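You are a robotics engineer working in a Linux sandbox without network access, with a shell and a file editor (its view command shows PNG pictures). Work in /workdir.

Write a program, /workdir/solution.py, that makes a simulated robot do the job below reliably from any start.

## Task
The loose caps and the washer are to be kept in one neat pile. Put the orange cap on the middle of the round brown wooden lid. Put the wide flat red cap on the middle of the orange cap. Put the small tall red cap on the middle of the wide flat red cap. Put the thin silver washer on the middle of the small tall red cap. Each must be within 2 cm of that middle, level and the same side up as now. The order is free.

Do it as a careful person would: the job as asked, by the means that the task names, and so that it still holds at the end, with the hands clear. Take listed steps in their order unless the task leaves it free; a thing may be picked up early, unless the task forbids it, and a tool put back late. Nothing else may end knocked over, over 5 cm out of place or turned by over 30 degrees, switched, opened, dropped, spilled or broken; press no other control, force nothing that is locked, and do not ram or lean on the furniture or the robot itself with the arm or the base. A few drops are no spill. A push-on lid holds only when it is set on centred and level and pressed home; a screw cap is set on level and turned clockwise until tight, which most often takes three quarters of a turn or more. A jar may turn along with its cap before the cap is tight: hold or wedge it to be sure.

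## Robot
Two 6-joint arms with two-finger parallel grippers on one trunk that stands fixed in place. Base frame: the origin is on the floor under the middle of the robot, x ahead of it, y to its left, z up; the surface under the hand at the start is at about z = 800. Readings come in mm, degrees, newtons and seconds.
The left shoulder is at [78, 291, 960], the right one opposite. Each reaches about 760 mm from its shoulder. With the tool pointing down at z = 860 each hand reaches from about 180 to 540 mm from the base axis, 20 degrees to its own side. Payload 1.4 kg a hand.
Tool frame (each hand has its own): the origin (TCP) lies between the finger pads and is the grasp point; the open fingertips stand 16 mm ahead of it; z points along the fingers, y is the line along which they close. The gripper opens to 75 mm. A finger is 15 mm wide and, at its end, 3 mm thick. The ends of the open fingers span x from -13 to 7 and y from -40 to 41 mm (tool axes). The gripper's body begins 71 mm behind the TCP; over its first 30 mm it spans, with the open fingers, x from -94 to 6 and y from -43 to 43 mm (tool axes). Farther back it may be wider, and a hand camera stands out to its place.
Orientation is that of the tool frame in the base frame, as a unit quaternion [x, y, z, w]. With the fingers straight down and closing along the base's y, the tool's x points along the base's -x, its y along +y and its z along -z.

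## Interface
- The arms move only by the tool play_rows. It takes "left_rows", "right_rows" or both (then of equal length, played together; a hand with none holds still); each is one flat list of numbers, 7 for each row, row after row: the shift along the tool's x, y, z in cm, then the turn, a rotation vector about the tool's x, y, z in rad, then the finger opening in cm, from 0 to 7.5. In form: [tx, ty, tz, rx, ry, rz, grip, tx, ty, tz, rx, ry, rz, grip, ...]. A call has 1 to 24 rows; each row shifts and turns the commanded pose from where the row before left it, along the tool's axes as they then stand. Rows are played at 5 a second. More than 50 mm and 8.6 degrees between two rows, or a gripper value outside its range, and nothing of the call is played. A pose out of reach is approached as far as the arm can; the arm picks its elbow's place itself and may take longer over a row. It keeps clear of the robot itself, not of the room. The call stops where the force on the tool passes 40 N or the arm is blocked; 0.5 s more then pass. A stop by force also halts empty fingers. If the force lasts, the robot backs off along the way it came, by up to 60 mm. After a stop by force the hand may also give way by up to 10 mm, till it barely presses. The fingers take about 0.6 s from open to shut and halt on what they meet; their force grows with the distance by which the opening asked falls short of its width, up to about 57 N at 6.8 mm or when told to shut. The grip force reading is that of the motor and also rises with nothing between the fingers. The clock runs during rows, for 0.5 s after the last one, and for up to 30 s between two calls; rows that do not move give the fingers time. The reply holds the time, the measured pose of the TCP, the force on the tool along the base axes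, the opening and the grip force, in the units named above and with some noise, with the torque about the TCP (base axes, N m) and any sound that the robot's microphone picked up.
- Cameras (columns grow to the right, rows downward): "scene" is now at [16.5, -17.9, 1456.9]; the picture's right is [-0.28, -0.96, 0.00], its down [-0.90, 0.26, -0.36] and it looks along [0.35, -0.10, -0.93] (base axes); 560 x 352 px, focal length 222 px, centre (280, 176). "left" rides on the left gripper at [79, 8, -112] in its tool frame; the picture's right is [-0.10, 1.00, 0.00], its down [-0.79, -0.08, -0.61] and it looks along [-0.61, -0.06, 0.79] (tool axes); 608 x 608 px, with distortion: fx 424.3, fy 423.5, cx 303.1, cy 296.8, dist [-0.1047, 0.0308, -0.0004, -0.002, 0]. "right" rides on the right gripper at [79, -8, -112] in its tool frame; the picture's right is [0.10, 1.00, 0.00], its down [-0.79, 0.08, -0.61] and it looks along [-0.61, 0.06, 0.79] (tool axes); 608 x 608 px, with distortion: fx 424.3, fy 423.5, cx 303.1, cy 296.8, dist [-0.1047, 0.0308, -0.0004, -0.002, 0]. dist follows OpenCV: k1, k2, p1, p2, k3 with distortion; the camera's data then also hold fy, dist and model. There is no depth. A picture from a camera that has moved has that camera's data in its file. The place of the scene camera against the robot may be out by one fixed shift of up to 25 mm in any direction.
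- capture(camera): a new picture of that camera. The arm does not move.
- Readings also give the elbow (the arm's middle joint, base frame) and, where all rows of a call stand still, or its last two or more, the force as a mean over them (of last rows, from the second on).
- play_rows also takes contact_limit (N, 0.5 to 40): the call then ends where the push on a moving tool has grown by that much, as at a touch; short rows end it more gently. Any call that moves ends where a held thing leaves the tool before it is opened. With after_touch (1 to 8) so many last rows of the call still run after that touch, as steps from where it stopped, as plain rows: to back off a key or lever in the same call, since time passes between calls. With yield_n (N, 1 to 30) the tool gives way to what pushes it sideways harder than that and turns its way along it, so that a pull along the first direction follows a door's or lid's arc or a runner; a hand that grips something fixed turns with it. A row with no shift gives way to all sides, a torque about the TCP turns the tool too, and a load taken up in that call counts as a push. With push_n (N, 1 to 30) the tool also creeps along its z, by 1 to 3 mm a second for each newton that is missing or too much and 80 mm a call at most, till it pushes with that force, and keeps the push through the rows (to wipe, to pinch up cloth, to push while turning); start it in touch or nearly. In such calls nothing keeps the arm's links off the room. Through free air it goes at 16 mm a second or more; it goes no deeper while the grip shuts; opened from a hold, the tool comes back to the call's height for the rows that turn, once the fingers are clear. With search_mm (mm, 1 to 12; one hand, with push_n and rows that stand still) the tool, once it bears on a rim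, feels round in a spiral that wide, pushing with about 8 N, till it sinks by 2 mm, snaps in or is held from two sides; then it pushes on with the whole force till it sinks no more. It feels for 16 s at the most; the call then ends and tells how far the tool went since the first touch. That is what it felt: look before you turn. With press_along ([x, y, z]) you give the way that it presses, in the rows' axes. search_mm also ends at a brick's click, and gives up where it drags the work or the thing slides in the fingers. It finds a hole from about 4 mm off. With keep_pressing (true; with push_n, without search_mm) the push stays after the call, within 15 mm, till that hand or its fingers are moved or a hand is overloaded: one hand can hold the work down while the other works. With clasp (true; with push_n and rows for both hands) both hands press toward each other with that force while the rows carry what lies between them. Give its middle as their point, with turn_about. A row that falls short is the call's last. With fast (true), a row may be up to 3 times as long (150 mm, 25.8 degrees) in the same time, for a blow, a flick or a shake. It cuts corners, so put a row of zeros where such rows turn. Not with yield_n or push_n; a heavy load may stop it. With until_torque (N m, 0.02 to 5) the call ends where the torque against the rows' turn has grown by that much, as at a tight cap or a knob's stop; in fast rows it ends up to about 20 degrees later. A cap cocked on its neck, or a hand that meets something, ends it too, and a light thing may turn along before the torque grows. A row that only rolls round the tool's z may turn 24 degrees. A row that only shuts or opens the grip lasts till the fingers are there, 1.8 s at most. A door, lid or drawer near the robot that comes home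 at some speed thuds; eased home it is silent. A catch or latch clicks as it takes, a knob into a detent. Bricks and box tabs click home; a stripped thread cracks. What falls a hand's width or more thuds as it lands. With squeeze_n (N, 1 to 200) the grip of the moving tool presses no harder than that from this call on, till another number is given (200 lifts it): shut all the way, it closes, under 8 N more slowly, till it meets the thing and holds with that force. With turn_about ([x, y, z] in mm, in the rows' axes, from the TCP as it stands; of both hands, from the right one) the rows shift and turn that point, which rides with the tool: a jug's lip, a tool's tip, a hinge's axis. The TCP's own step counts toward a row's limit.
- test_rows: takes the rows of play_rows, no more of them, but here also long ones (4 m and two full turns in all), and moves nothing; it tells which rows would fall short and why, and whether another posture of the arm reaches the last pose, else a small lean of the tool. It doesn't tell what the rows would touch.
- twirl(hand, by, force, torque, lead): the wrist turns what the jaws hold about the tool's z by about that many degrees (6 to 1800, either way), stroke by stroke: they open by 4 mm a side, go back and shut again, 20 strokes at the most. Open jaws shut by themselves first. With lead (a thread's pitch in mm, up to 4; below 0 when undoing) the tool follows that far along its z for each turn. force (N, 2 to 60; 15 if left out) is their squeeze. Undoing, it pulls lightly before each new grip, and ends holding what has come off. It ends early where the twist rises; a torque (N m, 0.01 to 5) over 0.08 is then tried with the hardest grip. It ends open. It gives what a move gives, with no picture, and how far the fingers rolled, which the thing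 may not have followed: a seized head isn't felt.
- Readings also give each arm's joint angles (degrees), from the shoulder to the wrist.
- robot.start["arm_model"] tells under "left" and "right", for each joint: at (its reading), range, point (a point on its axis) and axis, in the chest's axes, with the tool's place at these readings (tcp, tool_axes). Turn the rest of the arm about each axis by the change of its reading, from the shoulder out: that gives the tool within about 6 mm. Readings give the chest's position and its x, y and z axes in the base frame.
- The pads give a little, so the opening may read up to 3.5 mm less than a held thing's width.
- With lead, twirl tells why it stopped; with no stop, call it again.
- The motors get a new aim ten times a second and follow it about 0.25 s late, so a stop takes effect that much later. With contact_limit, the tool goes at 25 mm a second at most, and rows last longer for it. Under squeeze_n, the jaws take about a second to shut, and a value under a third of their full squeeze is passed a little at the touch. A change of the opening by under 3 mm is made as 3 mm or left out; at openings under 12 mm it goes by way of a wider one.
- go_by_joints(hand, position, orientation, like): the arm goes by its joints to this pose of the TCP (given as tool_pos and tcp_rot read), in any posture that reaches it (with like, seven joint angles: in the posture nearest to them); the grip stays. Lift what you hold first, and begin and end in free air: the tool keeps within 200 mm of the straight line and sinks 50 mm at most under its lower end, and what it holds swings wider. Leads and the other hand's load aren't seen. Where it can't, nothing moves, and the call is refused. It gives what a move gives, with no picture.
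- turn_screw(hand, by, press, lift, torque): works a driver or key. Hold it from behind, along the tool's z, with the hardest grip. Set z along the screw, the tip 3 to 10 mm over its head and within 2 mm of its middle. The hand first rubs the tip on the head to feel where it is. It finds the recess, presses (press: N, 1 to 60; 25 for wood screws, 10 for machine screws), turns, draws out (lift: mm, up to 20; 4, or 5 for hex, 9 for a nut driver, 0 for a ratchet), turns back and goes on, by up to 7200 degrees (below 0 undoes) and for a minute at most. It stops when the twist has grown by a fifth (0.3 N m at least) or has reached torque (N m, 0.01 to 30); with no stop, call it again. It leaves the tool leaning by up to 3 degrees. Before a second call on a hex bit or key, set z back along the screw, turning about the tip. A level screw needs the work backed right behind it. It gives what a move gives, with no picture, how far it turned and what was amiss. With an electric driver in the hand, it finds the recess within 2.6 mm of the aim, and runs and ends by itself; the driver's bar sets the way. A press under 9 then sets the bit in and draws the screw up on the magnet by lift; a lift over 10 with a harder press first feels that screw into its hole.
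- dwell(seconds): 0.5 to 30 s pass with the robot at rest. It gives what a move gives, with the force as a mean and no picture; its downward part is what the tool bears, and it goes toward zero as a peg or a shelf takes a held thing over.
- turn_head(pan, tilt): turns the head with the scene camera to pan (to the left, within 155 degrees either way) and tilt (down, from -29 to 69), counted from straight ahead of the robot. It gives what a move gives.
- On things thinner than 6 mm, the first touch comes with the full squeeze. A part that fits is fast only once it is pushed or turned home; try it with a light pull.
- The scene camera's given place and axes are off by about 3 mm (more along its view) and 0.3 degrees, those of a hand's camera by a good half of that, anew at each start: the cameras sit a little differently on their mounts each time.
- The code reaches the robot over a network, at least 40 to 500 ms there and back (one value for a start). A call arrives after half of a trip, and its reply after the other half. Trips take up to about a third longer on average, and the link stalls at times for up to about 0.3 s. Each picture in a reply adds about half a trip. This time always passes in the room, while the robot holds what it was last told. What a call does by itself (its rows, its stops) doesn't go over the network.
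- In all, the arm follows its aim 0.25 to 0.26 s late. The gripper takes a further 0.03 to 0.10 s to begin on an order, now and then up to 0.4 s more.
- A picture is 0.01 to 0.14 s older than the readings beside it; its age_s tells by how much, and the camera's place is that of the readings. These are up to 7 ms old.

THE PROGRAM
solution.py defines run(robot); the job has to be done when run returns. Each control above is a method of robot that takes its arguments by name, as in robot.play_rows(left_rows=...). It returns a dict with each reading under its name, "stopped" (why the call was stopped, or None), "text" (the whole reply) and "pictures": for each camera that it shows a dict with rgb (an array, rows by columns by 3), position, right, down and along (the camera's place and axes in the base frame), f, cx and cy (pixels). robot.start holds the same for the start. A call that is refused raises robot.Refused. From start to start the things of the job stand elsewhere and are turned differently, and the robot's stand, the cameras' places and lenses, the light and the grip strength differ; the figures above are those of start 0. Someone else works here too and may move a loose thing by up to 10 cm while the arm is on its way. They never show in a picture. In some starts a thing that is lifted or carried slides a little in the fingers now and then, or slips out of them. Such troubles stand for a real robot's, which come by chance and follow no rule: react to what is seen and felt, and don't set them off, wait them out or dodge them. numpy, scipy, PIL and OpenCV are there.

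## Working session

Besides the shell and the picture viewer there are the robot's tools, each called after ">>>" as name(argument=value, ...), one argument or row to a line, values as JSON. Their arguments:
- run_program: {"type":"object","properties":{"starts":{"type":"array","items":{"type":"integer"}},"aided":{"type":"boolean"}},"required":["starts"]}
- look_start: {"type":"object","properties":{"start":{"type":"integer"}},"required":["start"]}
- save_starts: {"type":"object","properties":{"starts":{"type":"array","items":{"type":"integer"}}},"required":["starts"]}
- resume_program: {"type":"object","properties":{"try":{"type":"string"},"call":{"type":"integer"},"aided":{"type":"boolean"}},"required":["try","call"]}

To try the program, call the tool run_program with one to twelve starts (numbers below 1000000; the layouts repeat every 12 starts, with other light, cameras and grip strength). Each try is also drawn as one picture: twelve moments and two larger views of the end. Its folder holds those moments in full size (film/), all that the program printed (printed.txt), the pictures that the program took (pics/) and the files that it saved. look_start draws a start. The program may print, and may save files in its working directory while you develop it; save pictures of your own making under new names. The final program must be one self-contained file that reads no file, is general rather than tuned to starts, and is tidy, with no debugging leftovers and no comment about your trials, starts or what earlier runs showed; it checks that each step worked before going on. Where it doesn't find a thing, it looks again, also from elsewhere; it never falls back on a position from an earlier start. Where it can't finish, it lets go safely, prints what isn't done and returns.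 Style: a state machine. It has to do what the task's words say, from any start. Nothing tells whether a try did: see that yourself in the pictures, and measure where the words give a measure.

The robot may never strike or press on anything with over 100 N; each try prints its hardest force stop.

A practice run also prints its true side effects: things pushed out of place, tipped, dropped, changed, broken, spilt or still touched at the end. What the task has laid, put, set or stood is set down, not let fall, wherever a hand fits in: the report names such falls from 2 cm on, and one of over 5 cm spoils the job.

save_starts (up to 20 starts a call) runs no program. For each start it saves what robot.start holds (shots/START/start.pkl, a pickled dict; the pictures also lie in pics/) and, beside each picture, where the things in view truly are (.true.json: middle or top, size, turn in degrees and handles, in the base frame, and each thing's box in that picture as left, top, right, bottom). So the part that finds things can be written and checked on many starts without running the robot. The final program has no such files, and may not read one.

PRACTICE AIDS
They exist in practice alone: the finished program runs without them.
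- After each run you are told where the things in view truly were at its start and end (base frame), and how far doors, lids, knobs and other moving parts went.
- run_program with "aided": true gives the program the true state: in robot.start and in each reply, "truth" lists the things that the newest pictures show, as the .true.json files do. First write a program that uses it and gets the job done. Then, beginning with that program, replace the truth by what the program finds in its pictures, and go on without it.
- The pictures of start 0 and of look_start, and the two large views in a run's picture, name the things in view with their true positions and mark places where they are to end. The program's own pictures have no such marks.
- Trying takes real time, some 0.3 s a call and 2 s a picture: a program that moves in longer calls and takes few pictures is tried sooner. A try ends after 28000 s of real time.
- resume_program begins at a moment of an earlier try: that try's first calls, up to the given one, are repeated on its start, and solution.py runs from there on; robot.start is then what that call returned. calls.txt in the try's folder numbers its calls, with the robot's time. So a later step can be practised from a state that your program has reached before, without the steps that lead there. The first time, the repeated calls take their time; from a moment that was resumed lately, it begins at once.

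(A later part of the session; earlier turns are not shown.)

```bash
cd /workdir; ls; ls dev; cat dev/build.sh; wc -l dev/*.py; cat dev/a_head.py dev/b_vision.py
```

```text
dev
pics
runs
shots
solution.py
start0
a_head.py
b_vision.py
build.sh
c_arm.py
clean.py
colors.py
common.py
d_job.py
kin.py
m1.png
m2.png
mean_left.png
mean_right.png
mont.py
per.py
t1.py
t2.py
t3.py
t4.py
t5.py
t6.py
tip_left0.png
tip_left1.png
tip_right0.png
tip_right1.png
views.pkl
vis.py
z_rec.py
cd /workdir
cat dev/a_head.py dev/b_vision.py dev/c_arm.py dev/d_job.py > dev/clean.py
cp dev/clean.py dev/per.py
if [ "$1" = clean ]; then cp dev/clean.py solution.py; else cat dev/clean.py dev/z_rec.py > solution.py; fi
python3 -c "import ast;ast.parse(open('solution.py').read())"
    84 dev/a_head.py
   343 dev/b_vision.py
   257 dev/c_arm.py
  1033 dev/clean.py
    26 dev/colors.py
    16 dev/common.py
   349 dev/d_job.py
    32 dev/kin.py
    15 dev/mont.py
  1033 dev/per.py
    16 dev/t1.py
    18 dev/t2.py
    16 dev/t3.py
    16 dev/t4.py
    29 dev/t5.py
     9 dev/t6.py
   111 dev/vis.py
    43 dev/z_rec.py
  3446 total
"""Pile three caps and a washer on the wooden lid, from the bottom up.

The head camera says roughly where things are. The camera on the working hand
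then measures each thing against the fingers, because the arm's own readings
are some millimetres and degrees off. A state machine picks, carries, sets down
and inspects one thing after the other, and looks again after any mishap.

Units are millimetres and the base frame, unless a name says otherwise.
A thing's place is its "foot": the middle of its underside.
"""
from collections import Counter, defaultdict
from dataclasses import dataclass
from enum import Enum, auto

import cv2
import numpy as np
from scipy.ndimage import map_coordinates
from scipy.optimize import least_squares
from scipy.spatial.transform import Rotation

UP = np.array([0.0, 0.0, 1.0])
BENCH_Z = 800.0
WORK_MIDDLE = np.array([425.0, 0.0, BENCH_Z])
WORK_REACH = (245.0, 450.0)
SIDES = {"left": 1, "right": -1}
FULL_OPENING = 75.0


# ------------------------------------------------------------------ the things

@dataclass(frozen=True)
class Thing:
    """An upright round thing, and how it is to be handled."""
    name: str
    colour: str
    radius: float
    height: float
    bevel: float = 0.0        # rounding of the upper edge
    underside: float = 0.0    # height from which its outline shows
    hole: float = 0.0         # radius of the hole in its middle
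    roughness: float = 0.15   # how far the outline strays from a circle
    tip_height: float = 0.0   # fingertips over the foot when it is gripped
    margin: float = 8.0       # room between each open finger and the thing

    @property
    def opening(self):
        return min(FULL_OPENING, 2 * (self.radius + self.margin))

    @property
    def profile(self):
        """Rows of (radius, height) along the wall, from below."""
        wall = np.linspace(self.underside, self.height - self.bevel, 7)[:-1]
        arc = np.linspace(0, np.pi / 2, 5)
        return np.r_[np.c_[np.full_like(wall, self.radius), wall],
                     np.c_[self.radius + self.bevel * (np.cos(arc) - 1),
                           self.height + self.bevel * (np.sin(arc) - 1)]]


LID = Thing("wooden lid", "wood", 64.5, 38.0, bevel=4.0, underside=20.0, roughness=2.0)
ORANGE = Thing("orange cap", "orange", 32.8, 46.0, bevel=5.5, tip_height=14.0)
FLAT = Thing("wide flat red cap", "red", 26.0, 12.3, bevel=1.0, tip_height=2.0, margin=9.0)
TALL = Thing("small tall red cap", "red", 20.0, 22.0, bevel=2.0, tip_height=7.0, margin=9.0)
WASHER = Thing("washer", "silver", 12.0, 2.5, underside=2.5, hole=6.3)
PILE = (LID, ORANGE, FLAT, TALL, WASHER)


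def unit(vectors):
    return vectors / np.linalg.norm(vectors, axis=-1, keepdims=True)


def turn(rotation_vector):
    return Rotation.from_rotvec(rotation_vector).as_matrix()


def turn_between(start, end):
    """The rotation vector, in base axes, that takes one attitude to another."""
    return Rotation.from_matrix(end @ np.swapaxes(start, -1, -2)).as_rotvec()


def apart(a, b):
    """Horizontal distance between two points."""
    return float(np.hypot(a[0] - b[0], a[1] - b[1]))


# -------------------------------------------------------------------- pictures

def sample(image, pixels):
    return map_coordinates(image, [pixels[..., 1], pixels[..., 0]], order=1, mode="nearest")


def grow(mask, pixels):
    return cv2.dilate(mask.astype(np.uint8), np.ones((2 * pixels + 1,) * 2, np.uint8)) > 0


def bench_grid(middle, reach, step):
    half_x, half_y = np.broadcast_to(reach, 2)
    x, y = np.meshgrid(np.arange(-half_x, half_x + step / 2, step),
                       np.arange(-half_y, half_y + step / 2, step))
    return middle + np.stack([x, y, np.zeros_like(x)], axis=-1)


class View:
    """A picture with its camera's pose, and its colours against the grey bench."""

    def __init__(self, picture):
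        self.focal = np.array([picture["f"], picture.get("fy", picture["f"])], float)
        self.centre = np.array([picture["cx"], picture["cy"]], float)
        self.dist = np.array(picture.get("dist", np.zeros(5)), float)
        self.pos = np.array(picture["position"], float)
        axes = np.array([picture[axis] for axis in ("right", "down", "along")], float)
        self.rot = Rotation.from_matrix(axes.T).as_matrix()
        self.rgb = cv2.GaussianBlur(picture["rgb"].astype(np.float32), (0, 0), 0.6) + 1
        self.hidden = np.zeros(self.rgb.shape[:2], bool)

    def balance(self):
        """Scales the colours so that the bench is (1, 1, 1), and sorts them."""
        pixels = self.project(bench_grid(WORK_MIDDLE, WORK_REACH, 4.0))
        u, v = pixels[self.sees(pixels)].round().astype(int).T
        bench = self.rgb[v, u] if len(u) > 200 else self.rgb[~self.hidden]
        bench = bench[np.ptp(np.log(bench), axis=1) <= np.quantile(np.ptp(np.log(bench), axis=1), 0.7)]
        overexposed = np.clip((self.rgb[..., 0] - 235) / 20, 0, 1)
        self.rgb /= np.median(bench / bench[:, 1:2], axis=0) * np.median(bench[:, 1])
        restored = self.rgb.copy()
        restored[..., 0] *= 1 + 0.22 * overexposed
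        hue, self.saturation, value = cv2.split(cv2.cvtColor(restored, cv2.COLOR_RGB2HSV))
        hue = (hue + 180) % 360 - 180
        vivid = (self.saturation > 0.52) | ((self.saturation > 0.36) & (value > 1.65))
        masks = {"red": (hue > -14) & (hue < 14) & (self.saturation > 0.38),
                 "orange": (hue >= 14) & (hue < 55) & vivid,
                 "wood": (hue >= 12) & (hue < 36) & (self.saturation > 0.21) & ~vivid}
        self.signals = {colour: cv2.GaussianBlur(mask.astype(np.float32), (0, 0), 0.7)
                        for colour, mask in masks.items()}
        self.signals["silver"] = 4 * np.log(self.rgb.min(axis=2) + 0.05)
        return self

    def project(self, points):
        local = (points - self.pos) @ self.rot
        x, y = np.moveaxis(local[..., :2] / np.maximum(local[..., 2:], 1.0), -1, 0).clip(-3, 3)
        k1, k2, p1, p2, k3 = self.dist
        r2 = np.minimum(x * x + y * y, 2.5)
        radial = 1 + r2 * (k1 + r2 * (k2 + r2 * k3))
        bent = np.stack([x * radial + 2 * p1 * x * y + p2 * (r2 + 2 * x * x),
                         y * radial + 2 * p2 * x * y + p1 * (r2 + 2 * y * y)], axis=-1)
        return bent * self.focal + self.centre

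    def rays(self, pixels):
        plain = ((pixels - self.centre) / self.focal).reshape(-1, 1, 2)
        plain = cv2.undistortPoints(plain, np.eye(3), self.dist).reshape(-1, 2)
        return unit(np.c_[plain, np.ones(len(plain))] @ self.rot.T)

    def sees(self, pixels, covered=None):
        rows, columns = self.hidden.shape
        u, v = np.moveaxis(pixels.round().astype(int), -1, 0)
        inside = (u > 0) & (v > 0) & (u < columns - 1) & (v < rows - 1)
        hidden = self.hidden if covered is None else self.hidden | covered
        return inside & ~hidden[v * inside, u * inside]

    def pixels_per_mm(self, point):
        return self.focal[0] / np.linalg.norm(point - self.pos)

    def shadow(self, bodies, pad=4):
        """The pixels covered by convex bodies, each given by its corner points."""
        mask = np.zeros(self.hidden.shape, np.uint8)
        for points in bodies:
            cv2.fillConvexPoly(mask, cv2.convexHull(self.project(points).round().astype(np.int32)), 1)
        return grow(mask, pad)


class HandView(View):
    """A picture from a hand's camera, which knows where that hand's fingers are."""

    # Finger points are (x, outward from the pad, z) in the tool frame.
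    FINGER = np.array([(x, out, z) for x, z, thick in
                       ((-6, 16, 3), (6, 16, 3), (13, -58, 27), (-52, -48, 20))
                       for out in (0, thick)], float)
    FINGER_OUTLINE = np.array([(-27, 0, -15), (-18, 0, 0), (-7, 0, 12), (5.5, 0, 15.7),
                               (7, 2.5, 14), (7, 5, 0), (7, 7, -10)], float)
    BODY = np.array([(x, y, z) for x in (-94, 8) for y in (-75, 75) for z in (-54, -75)], float)

    def __init__(self, picture, tool_pos, tool_rot, tilt, mount_shift, opening):
        super().__init__(picture)
        self.tool_pos, self.tool_rot, self.opening = tool_pos, tool_rot, opening
        self.pos = self.pos + tool_rot @ mount_shift
        self.retilt(tilt)
        self.hidden = self.shadow([self.on_finger(self.FINGER, side) for side in (-1, 1)]
                                  + [self.tool_pos + self.BODY @ self.tool_rot.T])

    def retilt(self, tilt):
        self.pos = self.tool_pos + tilt @ (self.pos - self.tool_pos)
        self.rot, self.tool_rot = tilt @ self.rot, tilt @ self.tool_rot

    def on_finger(self, points, side):
        points = (points + (0, self.opening / 2, 0)) * (1, side, 1)
        return self.tool_pos + points @ self.tool_rot.T

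    def mount_error(self):
        """The shift of the camera (tool axes) that puts the fingers where they show."""
        dark = np.log(self.rgb.mean(axis=2))
        shifts = bench_grid(np.zeros(3), 11, 0.5)[..., :2].reshape(-1, 2)
        score = np.zeros(len(shifts))
        for side in (-1, 1):
            corners = self.project(self.on_finger(self.FINGER_OUTLINE, side))
            for a, b in zip(corners, corners[1:]):
                outward = side * unit(b - a)[::-1] * (1, -1)
                line = np.linspace(a, b, 6) + shifts[:, None]
                step = sample(dark, line + 1.5 * outward) - sample(dark, line - 1.5 * outward)
                score += np.abs(np.clip(step, -0.1, 0.25).mean(axis=1))
        shift = shifts[score.argmax()] / self.pixels_per_mm(self.tool_pos + 10 * self.tool_rot[:, 2])
        return -self.tool_rot.T @ self.rot[:, :2] @ shift


# -------------------------------------------------------------- finding things

def surface(thing, foot, axes=np.eye(3), profile=None):
    """Points on the wall of a thing."""
    profile = thing.profile if profile is None else profile
    angle = np.linspace(0, 2 * np.pi, 72, endpoint=False)
    rings = [np.c_[r * np.cos(angle), r * np.sin(angle), np.full_like(angle, z)] for r, z in profile]
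    return foot + np.concatenate(rings) @ axes.T


def outline(view, points, count=72):
    """Evenly spaced pixels around a convex body, with their outward normals."""
    hull = cv2.convexHull(view.project(points).astype(np.float32))[:, 0].astype(float)
    hull = np.r_[hull, hull[:1]]
    length = np.r_[0, np.cumsum(np.linalg.norm(np.diff(hull, axis=0), axis=1))]
    along = np.linspace(0, length[-1], count, endpoint=False)
    pixels = np.c_[np.interp(along, length, hull[:, 0]), np.interp(along, length, hull[:, 1])]
    tangents = np.roll(pixels, -1, axis=0) - np.roll(pixels, 1, axis=0) + 1e-9
    normals = unit(tangents)[:, ::-1] * (1, -1)
    return pixels, normals * np.sign(np.sum(normals * (pixels - pixels.mean(axis=0))))


def trace_edge(view, signal, pixels, normals, span, covered):
    """Moves outline pixels along their normals to where the signal falls.

    Returns the edge pixels found and the number of pixels that were in sight.
    """
    steps = np.arange(-span, span + 0.1, 0.5)
    lines = pixels[:, None] + steps[:, None] * normals[:, None]
    gap = 1.5 * normals[:, None]
    fall = sample(signal, lines - gap) - sample(signal, lines + gap)
    best = np.argmax(fall * (1 - 0.4 * (steps / span) ** 2), axis=1)
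    rows = np.arange(len(pixels))
    edges = lines[rows, best]
    in_sight = view.sees(pixels + 2 * normals, covered) & view.sees(pixels - 2 * normals, covered)
    found = in_sight & (fall[rows, best] > 0.35) & view.sees(edges, covered)
    edges, normals = edges[found], normals[found]

    across = edges[:, None] + np.linspace(-3, 3, 13)[:, None] * normals[:, None]
    colours = np.stack([sample(view.rgb[..., c], across) for c in range(3)], axis=-1)
    colours -= colours[:, -1:]
    share = np.sum(colours * colours[:, :1], axis=2) / (np.sum(colours[:, :1] ** 2, axis=2) + 1e-6)
    share = share.clip(0, 1)
    offset = (share[:, 1:] + share[:, :-1]).sum(axis=1) / 4 - 3
    return edges + offset[:, None] * normals, in_sight.sum()


def passing_distance(origin, rays, foot, axes, profile):
    """How far each ray passes outside the wall of a thing."""
    origin, rays = (origin - foot) @ axes, rays @ axes
    length = (profile[:, 1] - origin[2]) / np.minimum(rays[:, 2:], -0.02)
    spots = origin[:2] + length[..., None] * rays[:, None, :2]
    radius = np.linalg.norm(spots, axis=2) + 1e-9
    radial = np.einsum("nkj,nj->nk", spots, rays[:, :2]) / radius
    return np.min((radius - profile[:, 0]) * np.sqrt(np.maximum(1 - radial ** 2, 0.02)), axis=1)


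@dataclass
class Sighting:
    foot: np.ndarray
    seen: float      # share of the whole outline that lies on an edge
    agreed: float    # share of the outline in sight that lies on an edge

    @property
    def good(self):
        return self.seen > 0.3 and self.agreed > 0.7


def fit(view, thing, guess, leeway, covered=None, axes=np.eye(3), span=5.0):
    """Fits a thing's outline to the picture, starting from a guess of its foot.

    leeway is how far the guess may be off along each of the axes; span is how
    far from the guessed outline the first edges are looked for.
    """
    rims = [(thing.profile, 1)]
    if thing.hole:
        rims.append((np.array([[thing.hole, thing.height]]), -1))
    scale = view.pixels_per_mm(guess)
    noise = thing.roughness + 0.4 / scale
    foot, count = np.array(guess, float), 72 * len(rims)
    for width in (span, span / 2, span / 4, 0):
        traced, in_sight = [], 0
        for profile, outward in rims:
            pixels, normals = outline(view, surface(thing, foot, axes, profile))
            edges, visible = trace_edge(view, view.signals[thing.colour], pixels, outward * normals,
                                        (width + 3 * noise) * scale, covered)
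            in_sight += visible
            if len(edges):
                traced.append((view.rays(edges), profile))
        if sum(len(rays) for rays, _ in traced) < 12:
            return Sighting(foot, 0.0, 0.0)

        def misses(place):
            return np.concatenate([passing_distance(view.pos, rays, place, axes, profile)
                                   for rays, profile in traced])

        def residuals(place):
            soft = 2 * noise + width / 3
            robust = soft * np.arcsinh(misses(place) / soft) / noise
            return np.r_[robust / 3, (place - guess) @ axes / leeway]

        foot = foot + least_squares(lambda shift: residuals(foot + shift), np.zeros(3), max_nfev=8).x
    on_edge = np.sum(np.abs(misses(foot)) < 2.5 * noise)
    return Sighting(foot, on_edge / count, on_edge / max(in_sight, 1))


def candidates(view, thing, middle, reach, covered=None, count=4):
    """The feet, at the height of middle, where the picture looks most like the thing."""
    signal = view.signals[thing.colour]
    feet = bench_grid(middle, reach, 2.0 if thing.hole else 3.0).reshape(-1, 3)
    tops = view.project(feet + thing.height * UP)
    likely = view.sees(tops)
    if thing is not LID and not thing.hole:
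        near = grow(signal > 0.5, 3) if covered is None else grow(signal > 0.5, 3) | covered
        likely &= sample(near.astype(np.float32), tops) > 0.5
    feet, tops = feet[likely], tops[likely]

    band = (thing.radius - thing.hole) / 2 if thing.hole else 1.5 + 0.12 * thing.radius
    score, weight = np.zeros(len(feet)), np.zeros(len(feet))
    for angle in np.linspace(0, 2 * np.pi, 16, endpoint=False):
        outward = np.array([np.cos(angle), np.sin(angle), 0])
        far_side = (feet - view.pos) @ outward + thing.radius > 0
        rim = feet + np.where(far_side, thing.height, thing.underside)[:, None] * UP
        inner = view.project(rim + (thing.radius - band) * outward)
        outer = view.project(rim + (thing.radius + band) * outward)
        around = sample(signal, outer)
        if thing.hole:
            around = np.maximum(around, sample(signal, tops))
        visible = view.sees(inner, covered) & view.sees(outer, covered)
        score += visible * np.clip(sample(signal, inner) - around, -1, 1)
        weight += visible
    score /= np.maximum(weight, 11)

    best = []
    while len(best) < count and len(feet) and score.max() > 0.3:
        best.append((feet[score.argmax()], score.max()))
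        score[np.linalg.norm(feet - best[-1][0], axis=1) < thing.radius] = 0
    return best


def locate(view, thing, middle, reach, covered=None, height_leeway=8.0):
    """The foot of the thing within reach of middle and at about its height, or None."""
    for guess, _ in candidates(view, thing, middle, reach, covered):
        sighting = fit(view, thing, guess, (50, 50, height_leeway), covered)
        if sighting.good and abs(sighting.foot[2] - middle[2]) < 3 * height_leeway:
            return sighting.foot
    return None


# --------------------------------------------------------- the hand's true tilt

def bench_texture(view, grid):
    """The grain of the bench as seen from above, and where it is in sight."""
    pixels = view.project(grid)
    valid = view.sees(pixels, grow(view.saturation > 0.27, 4)) & (unit(view.pos - grid)[..., 2] > 0.33)
    weight = valid.astype(np.float32)
    grey = np.log(sample(view.rgb.mean(axis=2), pixels) + 0.1) * weight

    def smooth(sigma):
        return cv2.GaussianBlur(grey, (0, 0), sigma) / (cv2.GaussianBlur(weight, (0, 0), sigma) + 1e-6)

    return (smooth(1) - smooth(6)) * weight, valid


def match_bench(first, second, middle, step=0.6, half=20, span=22):
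    """Pairs of places at which two views show the same patch of the bench."""
    grid = bench_grid(middle, 156, step)
    (grain_1, valid_1), (grain_2, valid_2) = bench_texture(first, grid), bench_texture(second, grid)
    border, pairs = half + span, []
    for i in range(border, len(grid) - border, half):
        for j in range(border, len(grid) - border, half):
            patch = np.s_[i - half:i + half + 1, j - half:j + half + 1]
            if valid_1[patch].mean() < 0.9 or valid_2[patch].mean() < 0.97:
                continue
            area = grain_1[i - border:i + border + 1, j - border:j + border + 1]
            alike = cv2.matchTemplate(area, grain_2[patch], cv2.TM_CCOEFF_NORMED)
            _, peak, _, (u, v) = cv2.minMaxLoc(alike)
            if peak > 0.5 and 0 < u < 2 * span and 0 < v < 2 * span:
                before, after = alike[[v, v - 1], [u - 1, u]], alike[[v, v + 1], [u + 1, u]]
                shift = np.array([u, v]) - span + (before - after) / (2 * (before + after) - 4 * peak - 1e-9)
                pairs.append((grid[i, j] + step * np.r_[shift, 0], grid[i, j]))
    return np.array(pairs)


def measure_tilt(first, second, middle):
    """The turn about the base's x and y that the second view lacks, with its covariance.

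    Only with the right tilt do two views of the level bench lie on each other.
    Returns None where they show too little of it.
    """
    pairs = match_bench(first, second, middle)
    if len(pairs) < 25:
        return None

    def on_bench(view, places, tilt, shift=0):
        origin = view.tool_pos + tilt @ (view.pos - view.tool_pos) + shift
        rays = (places - view.pos) @ tilt.T
        return (origin + rays * (middle[2] - origin[2]) / rays[:, 2:])[:, :2]

    def gaps(x):
        tilt = turn([x[0], x[1], 0])
        return on_bench(first, pairs[:, 0], turn(x[2:5]) @ tilt, x[5:]) - on_bench(second, pairs[:, 1], tilt)

    leeway = np.array([0.1, 0.1, 0.02, 0.02, 0.02, 4, 4, 4])
    x, weights = np.zeros(8), np.ones((len(pairs), 1))
    for tolerance in (4, 2, 1, 0.5, 0.3, 0.25):
        result = least_squares(lambda x: np.r_[(gaps(x) * weights).ravel() / 0.3, x / leeway],
                               x, x_scale=leeway, max_nfev=4)
        x = result.x
        errors = np.linalg.norm(gaps(x), axis=1)
        weights = 1 / (1 + (errors[:, None] / tolerance) ** 2)
    if np.sum(errors < 0.5) < max(20, len(pairs) / 2):
        return None
    return x[:2], np.linalg.inv(result.jac.T @ result.jac)[:2, :2]
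```

```bash
cd /workdir; cat dev/c_arm.py
```

```text
# -------------------------------------------------------------------- the arms

class Mishap(Exception):
    """A step went otherwise than planned."""


def attitude(yaw, lean):
    """Fingers down, facing yaw and leaning that way by lean (degrees)."""
    return Rotation.from_euler("ZY", [yaw, 180 - lean], degrees=True).as_matrix()


def heading(rot):
    """The horizontal direction in which the hand and its camera face."""
    return unit(np.cross(rot[:, 1], UP))


class Chain:
    """An arm's kinematics, for many poses at once."""

    SEED = np.radians([0, 35, 105, 45, 90, 0])

    def __init__(self, start, side):
        model = start["arm_model"][side]
        chest, axes = np.array(start["chest position"]), np.array(start["chest axes"])
        self.used = np.any(model["axis"], axis=1)
        self.rest = np.radians(model["at"])[self.used]
        self.low, self.high = np.radians(model["range"])[self.used].T
        self.points = chest + np.array(model["point"])[self.used] @ axes
        self.axes = unit(np.array(model["axis"])[self.used] @ axes)
        self.tcp = chest + np.array(model["tcp"]) @ axes
        self.rot = Rotation.from_matrix((np.array(model["tool_axes"]) @ axes).T).as_matrix()

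    def forward(self, angles):
        """Tool positions and attitudes, and each joint's shift and turn of the tool."""
        rot, shift = np.tile(np.eye(3), (len(angles), 1, 1)), np.zeros((len(angles), 3))
        axes, points = [], []
        for axis, point, angle in zip(self.axes, self.points, (angles - self.rest).T):
            axes.append(rot @ axis)
            points.append(rot @ point + shift)
            rot = rot @ turn(np.outer(angle, axis))
            shift = points[-1] - rot @ point
        pos, axes = rot @ self.tcp + shift, np.stack(axes, axis=1)
        return pos, rot @ self.rot, np.cross(axes, pos[:, None] - np.stack(points, axis=1)), axes

    def solve(self, positions, rots):
        """Joint angles for the poses, and by how much each falls short."""
        angles = np.tile(self.SEED, (len(positions), 1))
        for _ in range(25):
            pos, rot, shifts, turns = self.forward(angles)
            error = np.c_[positions - pos, 200 * turn_between(rot, rots)]
            jacobian = np.concatenate([shifts, 200 * turns], axis=2)
            step = np.linalg.solve(jacobian @ jacobian.transpose(0, 2, 1) + 100 * np.eye(6),
                                   jacobian @ error[..., None])[..., 0]
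            step /= np.maximum(1, np.abs(step).max(axis=1, keepdims=True) / 0.4)
            angles = np.clip(angles + step, self.low, self.high)
        return angles, np.linalg.norm(error, axis=1)


class Arm:
    """One arm with its gripper and camera. Its poses are corrected for the true tilt."""

    CAMERA = np.array([79.0, 8.0, -112.0])
    FRICTION_LAG = np.radians([0.22, 0.5, 0.42, 0.3, 0.22, 0.25])
    SQUEEZE = 18.0
    TOUCH = 3.5

    def __init__(self, robot, side):
        self.robot, self.side, self.sign = robot, side, SIDES[side]
        self.chain = Chain(robot.start, side)
        self.offsets = np.zeros(6)                        # what each joint's reading lacks
        self.offset_spread = np.eye(6) * np.radians(2) ** 2
        self.drag = np.zeros(6)                           # -1 to 1: the way each joint was last driven
        self.grip = FULL_OPENING
        self.read(robot.start)
        given = self.read_rot.T @ (robot.start["pictures"][side]["position"] - self.pos)
        self.mount_shift = self.CAMERA * (1, self.sign, 1) - given
        self.mount_estimates = []

    def read(self, reply):
        self.pos = np.array(reply[f"{self.side}_tool_pos"], float)
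        self.read_rot = Rotation.from_quat(reply[f"{self.side}_tcp_rot"]).as_matrix()
        self.width = reply[f"{self.side}_grip_width"]
        angles = np.radians(reply[f"{self.side}_joint angles"])[self.chain.used]
        self.joint_axes = self.chain.forward(angles[None])[3][0]

    def tilt_at(self, joint_axes):
        return turn(self.offsets @ joint_axes * (1, 1, 0))

    @property
    def rot(self):
        return self.tilt_at(self.joint_axes) @ self.read_rot

    def solve(self, positions, rots):
        """Joint angles, shortfalls and attitudes to command for true attitudes."""
        angles, _ = self.chain.solve(positions, rots)
        rots = self.tilt_at(self.chain.forward(angles)[3]).transpose(0, 2, 1) @ rots
        return *self.chain.solve(positions, rots), rots

    def look(self):
        picture = self.robot.capture(camera=self.side)["pictures"][self.side]
        view = HandView(picture, self.pos, self.read_rot, self.tilt_at(self.joint_axes),
                        self.mount_shift, self.width).balance()
        if self.grip > 0 and len(self.mount_estimates) < 7:
            self.mount_estimates.append(self.mount_shift + view.mount_error())
            self.mount_shift = np.median(self.mount_estimates, axis=0)
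        return view

    def learn_tilt(self, earlier, view, middle):
        """Updates the joint offsets from the present view and an earlier one."""
        measured = measure_tilt(earlier, view, middle)
        if measured is None:
            return False
        error, spread = measured
        effect = self.joint_axes[:, :2].T
        prior = self.offset_spread + np.eye(6) * np.radians(0.5) ** 2
        gain = prior @ effect.T @ np.linalg.inv(effect @ prior @ effect.T + spread)
        before = self.rot
        self.offsets = self.offsets + gain @ error
        self.offset_spread = prior - gain @ effect @ prior
        for each in (earlier, view):
            each.retilt(self.rot @ before.T)
        return True

    def play(self, steps, **options):
        """Plays rows of (shift, turn); returns why it stopped early, or None."""
        for first in range(0, len(steps), 24):
            rows = [float(value) for step in steps[first:first + 24] for value in (*step, self.grip / 10)]
            reply = self.robot.play_rows(**{f"{self.side}_rows": rows}, **options)
            self.read(reply)
            if reply["stopped"]:
                self.drag = np.zeros(6)
                return reply["stopped"]
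        return None

    def follow(self, path, speed=170.0, feel=False):
        """Moves through (position, attitude) poses, leading each joint by its friction lag.

        With feel it goes slowly and tells whether it stopped at a touch.
        """
        positions = np.array([self.pos] + [pos for pos, _ in path])
        rots = np.array([self.rot] + [rot for _, rot in path])
        turns = turn_between(rots[:-1], rots[1:])
        rows = np.maximum(np.linalg.norm(np.diff(positions, axis=0), axis=1) / (5 if feel else speed / 5),
                          np.degrees(np.linalg.norm(turns, axis=1)) / 5.5) + 1e-6
        marks = np.r_[0, np.cumsum(rows)]
        share = np.linspace(0, 1, int(marks[-1] * (1 if feel else 1.6)) + 2)
        if not feel:
            share = (1 - np.cos(np.pi * share)) / 2
        index = np.interp(share * marks[-1], marks, np.arange(len(marks)))
        leg = np.minimum(index.astype(int), len(path) - 1)
        part = (index - leg)[:, None]
        positions = positions[leg] + part * (positions[leg + 1] - positions[leg])
        angles, _, rots = self.solve(positions, turn(part * turns[leg]) @ rots[leg])

        drags = [self.drag]
        for change in np.diff(angles, axis=0):
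            drags.append(np.clip(drags[-1] + change / np.radians(0.12), -1, 1))
        self.drag = drags[-1]
        lead = (np.array(drags) * self.FRICTION_LAG)[:, None]
        _, _, joint_shifts, joint_turns = self.chain.forward(angles)
        positions = positions + (lead @ joint_shifts)[:, 0]
        rots = turn((lead @ joint_turns)[:, 0]) @ rots
        steps = [np.r_[(positions[i + 1] - positions[i]) @ rots[i] / 10,
                       turn_between(rots[i], rots[i + 1]) @ rots[i]] for i in range(len(rots) - 1)]
        stopped = self.play(steps, **({"contact_limit": self.TOUCH} if feel else {}))
        if stopped and not feel:
            raise Mishap(f"the {self.side} arm was stopped")
        return bool(stopped)

    def settle(self, pos, rot, tolerance=1.0):
        """Goes to a near pose and corrects until the readings agree with it."""
        for _ in range(4):
            if (np.linalg.norm(self.pos - pos) < tolerance
                    and np.linalg.norm(turn_between(self.rot, rot)) < np.radians(1)):
                return
            self.follow([(pos, rot)], speed=100)

    def rise(self, by, speed=80.0):
        self.follow([(self.pos + by * UP, self.rot)], speed)

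        """Opens the fingers to a width, or with 0 shuts them on a thing."""
        self.grip = min(opening, FULL_OPENING)
        self.play([np.zeros(6)] * 4, squeeze_n=self.SQUEEZE)

    def holds(self, thing):
        return self.grip == 0 and -6 < self.width - 2 * thing.radius < 4


# -------------------------------------------------------------------- planning

LEANS = np.arange(0, 41, 5)
YAW_OFFSETS = np.arange(-90, 91, 15)


def hand_balls(opening):
    """Balls (x, y, z, radius) in the tool frame that enclose hand and camera."""
    half = opening / 2
    balls = [(86, 8, -121, 34), (40, 8, -120, 22), (-44, 25, -105, 50), (-8, half + 14, -55, 22),
             (-42, half + 12, -58, 20), (-12, half + 5, -24, 18), (-2, half + 2, 6, 10)]
    return np.array([(x, side * y, z, r) for x, y, z, r in balls for side in (-1, 1)], float)


def hand_gaps(positions, rots, opening, thing, foot):
    """Per pose and ball: how far the hand is beside and above a thing."""
    balls = hand_balls(opening)
    centres = positions[:, None] + balls[:, :3] @ rots.transpose(0, 2, 1) - foot
    return (np.linalg.norm(centres[..., :2], axis=2) - thing.radius,
            centres[..., 2] - thing.height, balls[:, 3])


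def grip_point(thing, foot, rot):
    """Where the TCP is when the fingers hold a thing that stands at foot."""
    lean = np.degrees(np.arccos(-rot[2, 2]))
    return foot + thing.tip_height * UP - rot @ (min(0.2 * lean, 5), 0, 16)


def pick_points(thing, foot, rot, sign):
    """The TCP for the far look, the near look, just over the thing, and around it."""
    around = grip_point(thing, foot, rot)
    over = around + (thing.height - thing.tip_height + 10) * UP
    ahead = heading(rot)
    return [over + 85 * UP - 55 * ahead + 35 * sign * rot[:, 1], over + 35 * UP - 15 * ahead, over, around]


def place_points(thing, foot, rot, _sign=None):
    """The TCP for looking at the place, for setting down, and for looking back."""
    down = grip_point(thing, foot, rot)
    ahead = heading(rot)
    return [down + 45 * UP - 35 * ahead, down + 10 * UP, down,
            down + (thing.height - thing.tip_height + 45) * UP - 45 * ahead]


def rate_attitudes(arm, points, thing, foot, obstacles, leans=LEANS):
    """For each lean the best attitude for working at foot, with its cost (inf if none)."""
    outward = foot - arm.chain.points[0]
    yaws = np.degrees(np.arctan2(outward[1], outward[0])) + YAW_OFFSETS
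    rots = np.array([[attitude(yaw, lean) for yaw in yaws] for lean in leans])
    stations = np.array([points(thing, foot, rot, arm.sign) for rot in rots.reshape(-1, 3, 3)])
    positions = stations.reshape(-1, 3)
    each_rot = np.repeat(rots.reshape(-1, 3, 3), stations.shape[1], axis=0)
    angles, shortfall, _ = arm.solve(positions, each_rot)

    spare = np.degrees(np.minimum(angles - arm.chain.low, arm.chain.high - angles))
    spare[:, 2] = spare[:, 2] / 3 - 4      # a nearly straight elbow has little reach left
    spare = spare.min(axis=1)
    room = np.full(len(positions), 40.0)
    for other, other_foot in obstacles:
        beside, above, radii = hand_gaps(positions, each_rot, thing.opening, other, other_foot)
        room = np.minimum(room, (np.hypot(beside.clip(0), above.clip(0)) - radii).min(axis=1))
    cost = 2.5 * np.maximum(0, 14 - spare) + 0.02 * (40 - room) ** 2
    cost[(shortfall > 2) | (spare < 2) | (room < 2)] = np.inf
    cost = cost.reshape(len(leans), len(yaws), -1).max(axis=2) + 0.1 * np.abs(YAW_OFFSETS)
    best = (np.arange(len(leans)), cost.argmin(axis=1))
    return cost[best], rots[best]
```

```bash
cd /workdir; cat dev/d_job.py dev/z_rec.py
```

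```text
# ----------------------------------------------------------- the state machine

class State(Enum):
    SURVEY = auto()     # find the things with the head camera
    SEARCH = auto()     # look for a missing thing with the hand cameras
    APPROACH = auto()   # bring a hand near the thing and measure its tilt
    GRASP = auto()      # line the fingers up, grip and lift
    CARRY = auto()      # take the thing to where it belongs
    SET_DOWN = auto()   # line it up, lower it till it touches, let go
    INSPECT = auto()    # measure the pile as it now stands
    RECOVER = auto()    # get clear after a mishap
    FINISH = auto()     # let go safely, clear the hands, report
    DONE = auto()


class Job:
    MAX_STATES = 120
    MAX_GRASPS = 8
    CENTRED = 8.0       # a thing just set down is moved again if it is farther off
    ACCEPTED = 15.0     # the same for a thing that already bears others

    def __init__(self, robot):
        self.robot = robot
        self.arms = [Arm(robot, side) for side in SIDES]
        self.places = {}                       # thing -> foot, as last seen
        self.false_leads = defaultdict(list)   # thing -> places where a hand camera found none
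        self.built = 1                         # so many things of PILE stand as they should
        self.thing = ORANGE                    # the thing being worked on
        self.spot = None                       # its place on the bench, if it is not for the pile
        self.origin = None                     # where it was picked up
        self.load = None                       # its foot in the tool frame while it is held
        self.lean, self.rot = None, None
        self.grasps, self.searches = Counter(), Counter()

    def run(self):
        handlers = {state: getattr(self, state.name.lower()) for state in State if state is not State.DONE}
        state, count = State.SURVEY, 0
        while state is not State.DONE:
            count += 1
            if count > self.MAX_STATES:
                state = State.FINISH
            try:
                state = handlers[state]()
            except (Mishap, self.robot.Refused) as trouble:
                print(f"{self.thing.name}: {trouble}")
                state = State.FINISH if state is State.RECOVER else State.RECOVER

    # ---- knowledge

    def goal(self):
        """Where the foot of the thing being worked on is to go."""
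        if self.spot is not None:
            return self.spot
        base = PILE[self.built - 1]
        return self.places[base] + base.height * UP

    def obstacles(self, level=-np.inf):
        """The other things that reach above a height."""
        return [(thing, foot) for thing, foot in self.places.items()
                if thing is not self.thing and foot[2] + thing.height > level + 4]

    def find(self, view, thing, near, reach):
        """Looks for a loose thing on the bench, then on each part of the pile."""
        foot = locate(view, thing, np.r_[near[:2], BENCH_Z], reach)
        for part in PILE[:self.built][::-1]:
            if foot is None and part is not thing and apart(self.places[part], near) < reach + part.radius:
                top = self.places[part] + part.height * UP
                foot = locate(view, thing, top, part.radius + 15, self.cover(view, thing), 3.0)
        return foot

    def cover(self, view, thing):
        """The pixels in which other things may hide a thing's outline or blend with it."""
        colours = {LID: ("orange", "red"), ORANGE: ("red",)}.get(thing, ())
        covered = np.zeros(view.hidden.shape, bool)
        for colour in colours:
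            covered |= grow(view.signals[colour] > 0.5, 3)
        bodies = [surface(other, foot) for other, foot in self.places.items()
                  if other is not thing and other.colour == thing.colour]
        if self.load is not None and thing is not self.thing:
            bodies.append(surface(self.thing, view.tool_pos + view.tool_rot @ self.load))
        return covered | view.shadow(bodies)

    def sight_pile(self, view, count, reach):
        """Measures the lowest parts of the pile; returns those that were seen."""
        parts = PILE[:count]
        anchor = parts[min(count, 2) - 1]
        foot = locate(view, anchor, self.places[anchor], reach, self.cover(view, anchor))
        if foot is None:
            return set()
        shift = foot - self.places[anchor]
        for part in parts:
            self.places[part] = self.places[part] + shift
        seen = {anchor}
        for part in parts:
            if part is not anchor:
                guess = self.places[part]
                foot = locate(view, part, guess, 16, self.cover(view, part), 1.5)
                if foot is not None:
                    self.places[part] = foot
                    seen.add(part)
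        return seen

    def sight_load(self, view):
        """Measures where the held thing sits in the fingers; tells whether it was seen."""
        ahead = heading(view.tool_rot)
        axes = np.array([ahead, np.cross(UP, ahead), UP]).T
        sighting = fit(view, self.thing, view.tool_pos + view.tool_rot @ self.load, (4, 1.5, 4),
                       self.cover(view, self.thing), axes, span=8)
        if sighting.good:
            self.load = (sighting.foot - view.tool_pos) @ view.tool_rot
        return sighting.good

    # ---- moving about

    def travel(self, pos, rot):
        """Moves the working arm in a straight line, lifted over whatever stands in the way."""
        arm = self.arm
        share = np.linspace(0, 1, 25)[:, None]
        positions = arm.pos + share * (pos - arm.pos)
        rots = turn(share * turn_between(arm.rot, rot)) @ arm.rot
        holding = self.load is not None
        hanging = -(arm.rot @ self.load)[2] if holding else 18
        spread = max(self.thing.radius if holding else 0, 10)
        lift = BENCH_Z + (48 if holding else 70) + hanging - positions[:, 2]
        for other, foot in self.places.items():
            beside, above, radii = hand_gaps(positions, rots, arm.width, other, foot)
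            lift = np.maximum(lift, (22 + radii - above - (beside - radii - 35).clip(0)).max(axis=1))
            beside = np.linalg.norm((positions - foot)[:, :2], axis=1) - other.radius - spread
            above = positions[:, 2] - hanging - foot[2] - other.height
            lift = np.maximum(lift, 22 - above - (beside - 35).clip(0))
        positions[:, 2] += lift.clip(0)
        arm.follow([*zip(positions, rots), (pos, rot)], speed=120 if holding else 170)

    def park(self, arm):
        """Takes an empty hand out of the head camera's sight and the other hand's way."""
        pos = np.array([250, 430 * arm.sign, BENCH_Z + 200])
        if np.linalg.norm(arm.pos - pos) > 30:
            working, self.arm = self.arm, arm
            arm.grip = FULL_OPENING
            self.travel(pos, attitude(25 * arm.sign, 15))
            self.arm = working

    def use(self, arm):
        for other in self.arms:
            if other is not arm:
                self.park(other)
        self.arm = arm

    def plan(self, arms):
        """The arm, lean and attitude that serve best to pick the thing up and to set it down."""
        foot, goal, options = self.places[self.thing], self.goal(), []
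        for arm in arms:
            pick, rots = rate_attitudes(arm, pick_points, self.thing, foot, self.obstacles(foot[2]))
            place, _ = rate_attitudes(arm, place_points, self.thing, goal, self.obstacles(goal[2]))
            cost = pick + place + LEANS * (2.0 if self.thing is WASHER else 1.0)
            best = cost.argmin()
            if np.isfinite(cost[best]):
                options.append((cost[best], arm, LEANS[best], rots[best]))
        return min(options, key=lambda option: option[0])[1:] if options else None

    def lose_track(self):
        """Notes that the thing is not where it was thought to be."""
        print(f"{self.thing.name}: not where it was expected")
        self.false_leads[self.thing].append(self.places.pop(self.thing))
        return State.SURVEY

    # ---- states

    def survey(self):
        for arm in self.arms:
            self.park(arm)
        self.robot.turn_head(pan=0, tilt=60)
        view = View(self.robot.capture(camera="scene")["pictures"]["scene"]).balance()
        for thing in PILE[self.built if self.built > 1 else 0:]:
            feet = [foot for foot, score in candidates(view, thing, WORK_MIDDLE, WORK_REACH)
                    if score > 0.6 and all(apart(foot, lead) > 30 for lead in self.false_leads[thing])]
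            if feet:
                self.places[thing] = feet[0]
        known = LID in self.places and self.thing in self.places
        return State.APPROACH if known else State.SEARCH

    def search(self):
        thing = self.thing if LID in self.places else LID
        self.searches[thing] += 1
        if self.searches[thing] > 3:
            return State.FINISH
        last_seen = (self.false_leads[thing] or [WORK_MIDDLE])[-1]
        spots = sorted(bench_grid(WORK_MIDDLE, (140, 350), 140).reshape(-1, 3),
                       key=lambda spot: apart(spot, last_seen))
        for spot in spots:
            self.use(self.arms[0] if spot[1] > 0 else self.arms[1])
            outward = spot - self.arm.chain.points[0]
            rot = attitude(np.degrees(np.arctan2(outward[1], outward[0])), 20)
            self.travel(spot + 180 * UP - 110 * heading(rot), rot)
            foot = self.find(self.arm.look(), thing, spot, 130)
            if foot is not None:
                self.places[thing] = foot
                return State.APPROACH if self.thing in self.places else State.SEARCH
        self.false_leads[thing].clear()
        return State.SURVEY

    def approach(self):
        thing, plan = self.thing, self.plan(self.arms)
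        if plan is None:
            return self.lose_track()
        arm, self.lean, self.rot = plan
        self.use(arm)
        arm.grip = thing.opening
        expected = self.places[thing]
        self.travel(pick_points(thing, expected, self.rot, arm.sign)[0], self.rot)
        far_view = arm.look()
        foot = self.find(far_view, thing, expected, 130)
        if foot is None:
            return self.lose_track()
        self.places[thing] = foot
        if apart(foot, expected) > 45:
            return State.APPROACH

        arm.follow([(pick_points(thing, foot, self.rot, arm.sign)[1], self.rot)])
        view = arm.look()
        arm.learn_tilt(far_view, view, np.r_[foot[:2], min(foot[2], BENCH_Z + 8)])
        self.places[thing] = locate(view, thing, foot, 20, self.cover(view, thing))
        if self.places[thing] is None:
            self.places[thing] = foot
            return State.APPROACH
        plan = self.plan([arm])
        if plan is not None:
            _, self.lean, self.rot = plan
        return State.GRASP

    def grasp(self):
        thing, arm, rot = self.thing, self.arm, self.rot
        self.grasps[thing] += 1
        if self.grasps[thing] > self.MAX_GRASPS:
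            return State.FINISH
        foot = self.places[thing]
        for _ in range(5):
            arm.settle(pick_points(thing, foot, rot, arm.sign)[2], rot)
            view = arm.look()
            foot = locate(view, thing, foot, 15, self.cover(view, thing))
            if foot is None:
                arm.rise(30)
                return State.APPROACH
            self.places[thing] = foot
            around = grip_point(thing, foot, rot)
            if apart(arm.pos, around) < 1.5:
                break

        if thing.tip_height < 4:
            touched = arm.follow([(around - (thing.tip_height + 10) * UP, rot)], feel=True)
            error = arm.pos[2] - (around[2] - thing.tip_height)
            if not touched or error > 8:
                raise Mishap("the fingers did not meet the bench where it should be")
            foot = foot + error * UP
            if thing.tip_height:
                arm.follow([(around + error * UP, rot)])
        elif arm.follow([(around, rot)], feel=True):
            raise Mishap("the fingers met something on the way down")
        if apart(arm.pos, around) > 4:
            raise Mishap("the fingers did not get around it")

        self.origin = self.places.pop(thing)
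        self.load = (foot - arm.pos) @ arm.rot * (1, 0, 1)
        arm.set_grip(0)
        if not arm.holds(thing):
            raise Mishap(f"the fingers shut to {arm.width:.0f} mm")
        arm.rise(25)
        self.sight_load(arm.look())
        return State.CARRY

    def carry(self):
        thing, arm, goal = self.thing, self.arm, self.goal()
        cost, rots = rate_attitudes(arm, place_points, thing, goal, self.obstacles(goal[2]), [self.lean])
        self.rot = rots[0]
        if not arm.holds(thing):
            raise Mishap("it slipped out of the fingers")
        self.travel(place_points(thing, goal, self.rot)[0], self.rot)
        view = arm.look()
        self.sight_load(view)
        if not self.sight_pile(view, self.built, 130):
            raise Mishap("the pile is not in sight")
        return State.CARRY if apart(self.goal(), goal) > 45 else State.SET_DOWN

    def set_down(self):
        thing, arm, rot = self.thing, self.arm, self.rot
        for _ in range(5):
            arm.settle(self.goal() + 10 * UP - rot @ self.load, rot)
            if not arm.holds(thing):
                raise Mishap("it slipped out of the fingers")
            view = arm.look()
            self.sight_load(view)
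            if not self.sight_pile(view, self.built, 20):
                arm.rise(30)
                return State.CARRY
            down = self.goal() - arm.rot @ self.load
            if apart(arm.pos, down) < 1.5:
                break
        touched = arm.follow([(down - 12 * UP, rot)], feel=True)
        if not touched or abs(arm.pos[2] - down[2]) > 9 or apart(arm.pos, down) > 5:
            arm.rise(15)
            return State.CARRY
        self.places[thing] = np.r_[(arm.pos + arm.rot @ self.load)[:2], self.goal()[2]]
        self.load = None
        arm.set_grip(2 * thing.radius + 12)
        arm.rise(thing.height - thing.tip_height + 20)
        return State.INSPECT

    def inspect(self):
        thing, arm = self.thing, self.arm
        arm.grip = FULL_OPENING
        self.travel(place_points(thing, self.places[thing], self.rot)[3], self.rot)
        seen = self.sight_pile(arm.look(), self.built + 1, 60)
        base = PILE[self.built - 1]
        if thing not in seen:
            return self.lose_track()
        off = apart(self.places[thing], self.places[base])
        print(f"{thing.name}: set down {off:.1f} mm from the middle of the {base.name}")
        if off > self.CENTRED:
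            return State.APPROACH
        self.built += 1
        if self.built == len(PILE):
            return State.FINISH
        self.thing = PILE[self.built]
        return State.APPROACH if self.thing in self.places else State.SURVEY

    def recover(self):
        thing, arm = self.thing, self.arm
        if self.load is not None:
            if arm.holds(thing):
                return State.FINISH
            self.places[thing] = np.r_[(arm.pos + arm.rot @ self.load)[:2], BENCH_Z]
            self.load = None
            arm.set_grip(thing.opening)
        arm.rise(40)
        return State.APPROACH

    def finish(self):
        for arm in self.arms:
            self.park(arm)
        for thing, base in zip(PILE[self.built:], PILE[self.built - 1:]):
            print(f"Not done: the {thing.name} is not on the {base.name}.")
        if self.built == len(PILE):
            print("The pile is complete.")
        return State.DONE


def run(robot):
    Job(robot).run()


# ======== development recorder ========
import pickle as _pk, traceback as _tb, builtins as _bi
_LOG=[]; _TXT=[]
_print=_bi.print
def print(*a):
    _TXT.append('>> '+' '.join(map(str,a))); _print(*a)
def _note(*a): _TXT.append(' '.join(str(np.round(x,1)) if isinstance(x,(np.ndarray,float)) else str(x) for x in a))
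class _Proxy:
    def __init__(s,r): s._r=r; s.start=r.start; s.Refused=r.Refused; _LOG.append(('start',{},dict(r.start)))
    def __getattr__(s,n):
        f=getattr(s._r,n)
        def g(**k):
            o=f(**k); d=dict(o)
            if 'pictures' in d: d['pictures']={c:dict(p) for c,p in d['pictures'].items()}
            _LOG.append((n,k,d))
            if n=='play_rows':
                h='left' if 'left_rows' in k else 'right'
                _note(f"  #{len(_LOG)-1} t{o['t']} {h[0]} n{len(k[h+'_rows'])//7}",o[h+'_tool_pos'],'w',o[h+'_grip_width'],'gf',o[h+'_grip_force'],'Fz',o[h+'_contact_force'][2],[l[:110] for l in o['text'].split('\n') if not l.startswith(('left_','right_','chest','head','t:','left joints','right joints'))] or '')
            else: _note(f"  #{len(_LOG)-1} {n}",k)
            return o
        return g
def _trace(cls,name,fmt):
    f=getattr(cls,name)
    def g(self,*a,**k):
        o=f(self,*a,**k); _note(*fmt(self,a,k,o)); return o
    setattr(cls,name,g)
_trace(Arm,'follow',lambda s,a,k,o:('      err',s.pos-a[0][-1][0],np.degrees(turn_between(a[0][-1][1],s.rot)),'TOUCH' if o else ''))
_trace(Arm,'learn_tilt',lambda s,a,k,o:('    tilt',o,np.degrees(s.offsets@s.joint_axes),'mount',s.mount_shift))
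_trace(Job,'plan',lambda s,a,k,o:('    plan',None) if o is None else ('    plan',o[0].side,'lean',o[1],'yaw',float(np.degrees(np.arctan2(*heading(o[2])[1::-1])))))
_trace(Job,'sight_load',lambda s,a,k,o:('    load',o,s.load))
for _s in State:
    if _s is not State.DONE: _trace(Job,_s.name.lower(),lambda s,a,k,o,_s=_s:(f'== {_s.name} -> {o.name} [{s.thing.name}]',))
_fit=fit
def fit(view,thing,guess,*a,**k):
    o=_fit(view,thing,guess,*a,**k); _note('    fit',thing.name.split()[-3 if 'red' in thing.name else 0],o.foot,'d',o.foot-guess,f'{o.seen:.2f} {o.agreed:.2f}'); return o
_run=run
def run(robot):
    try: _run(_Proxy(robot))
    except Exception: _TXT.append(_tb.format_exc()); raise
    finally:
        open('trace.txt','w').write('\n'.join(_TXT)+'\n'); _pk.dump(_LOG,open('log.pkl','wb'))
```

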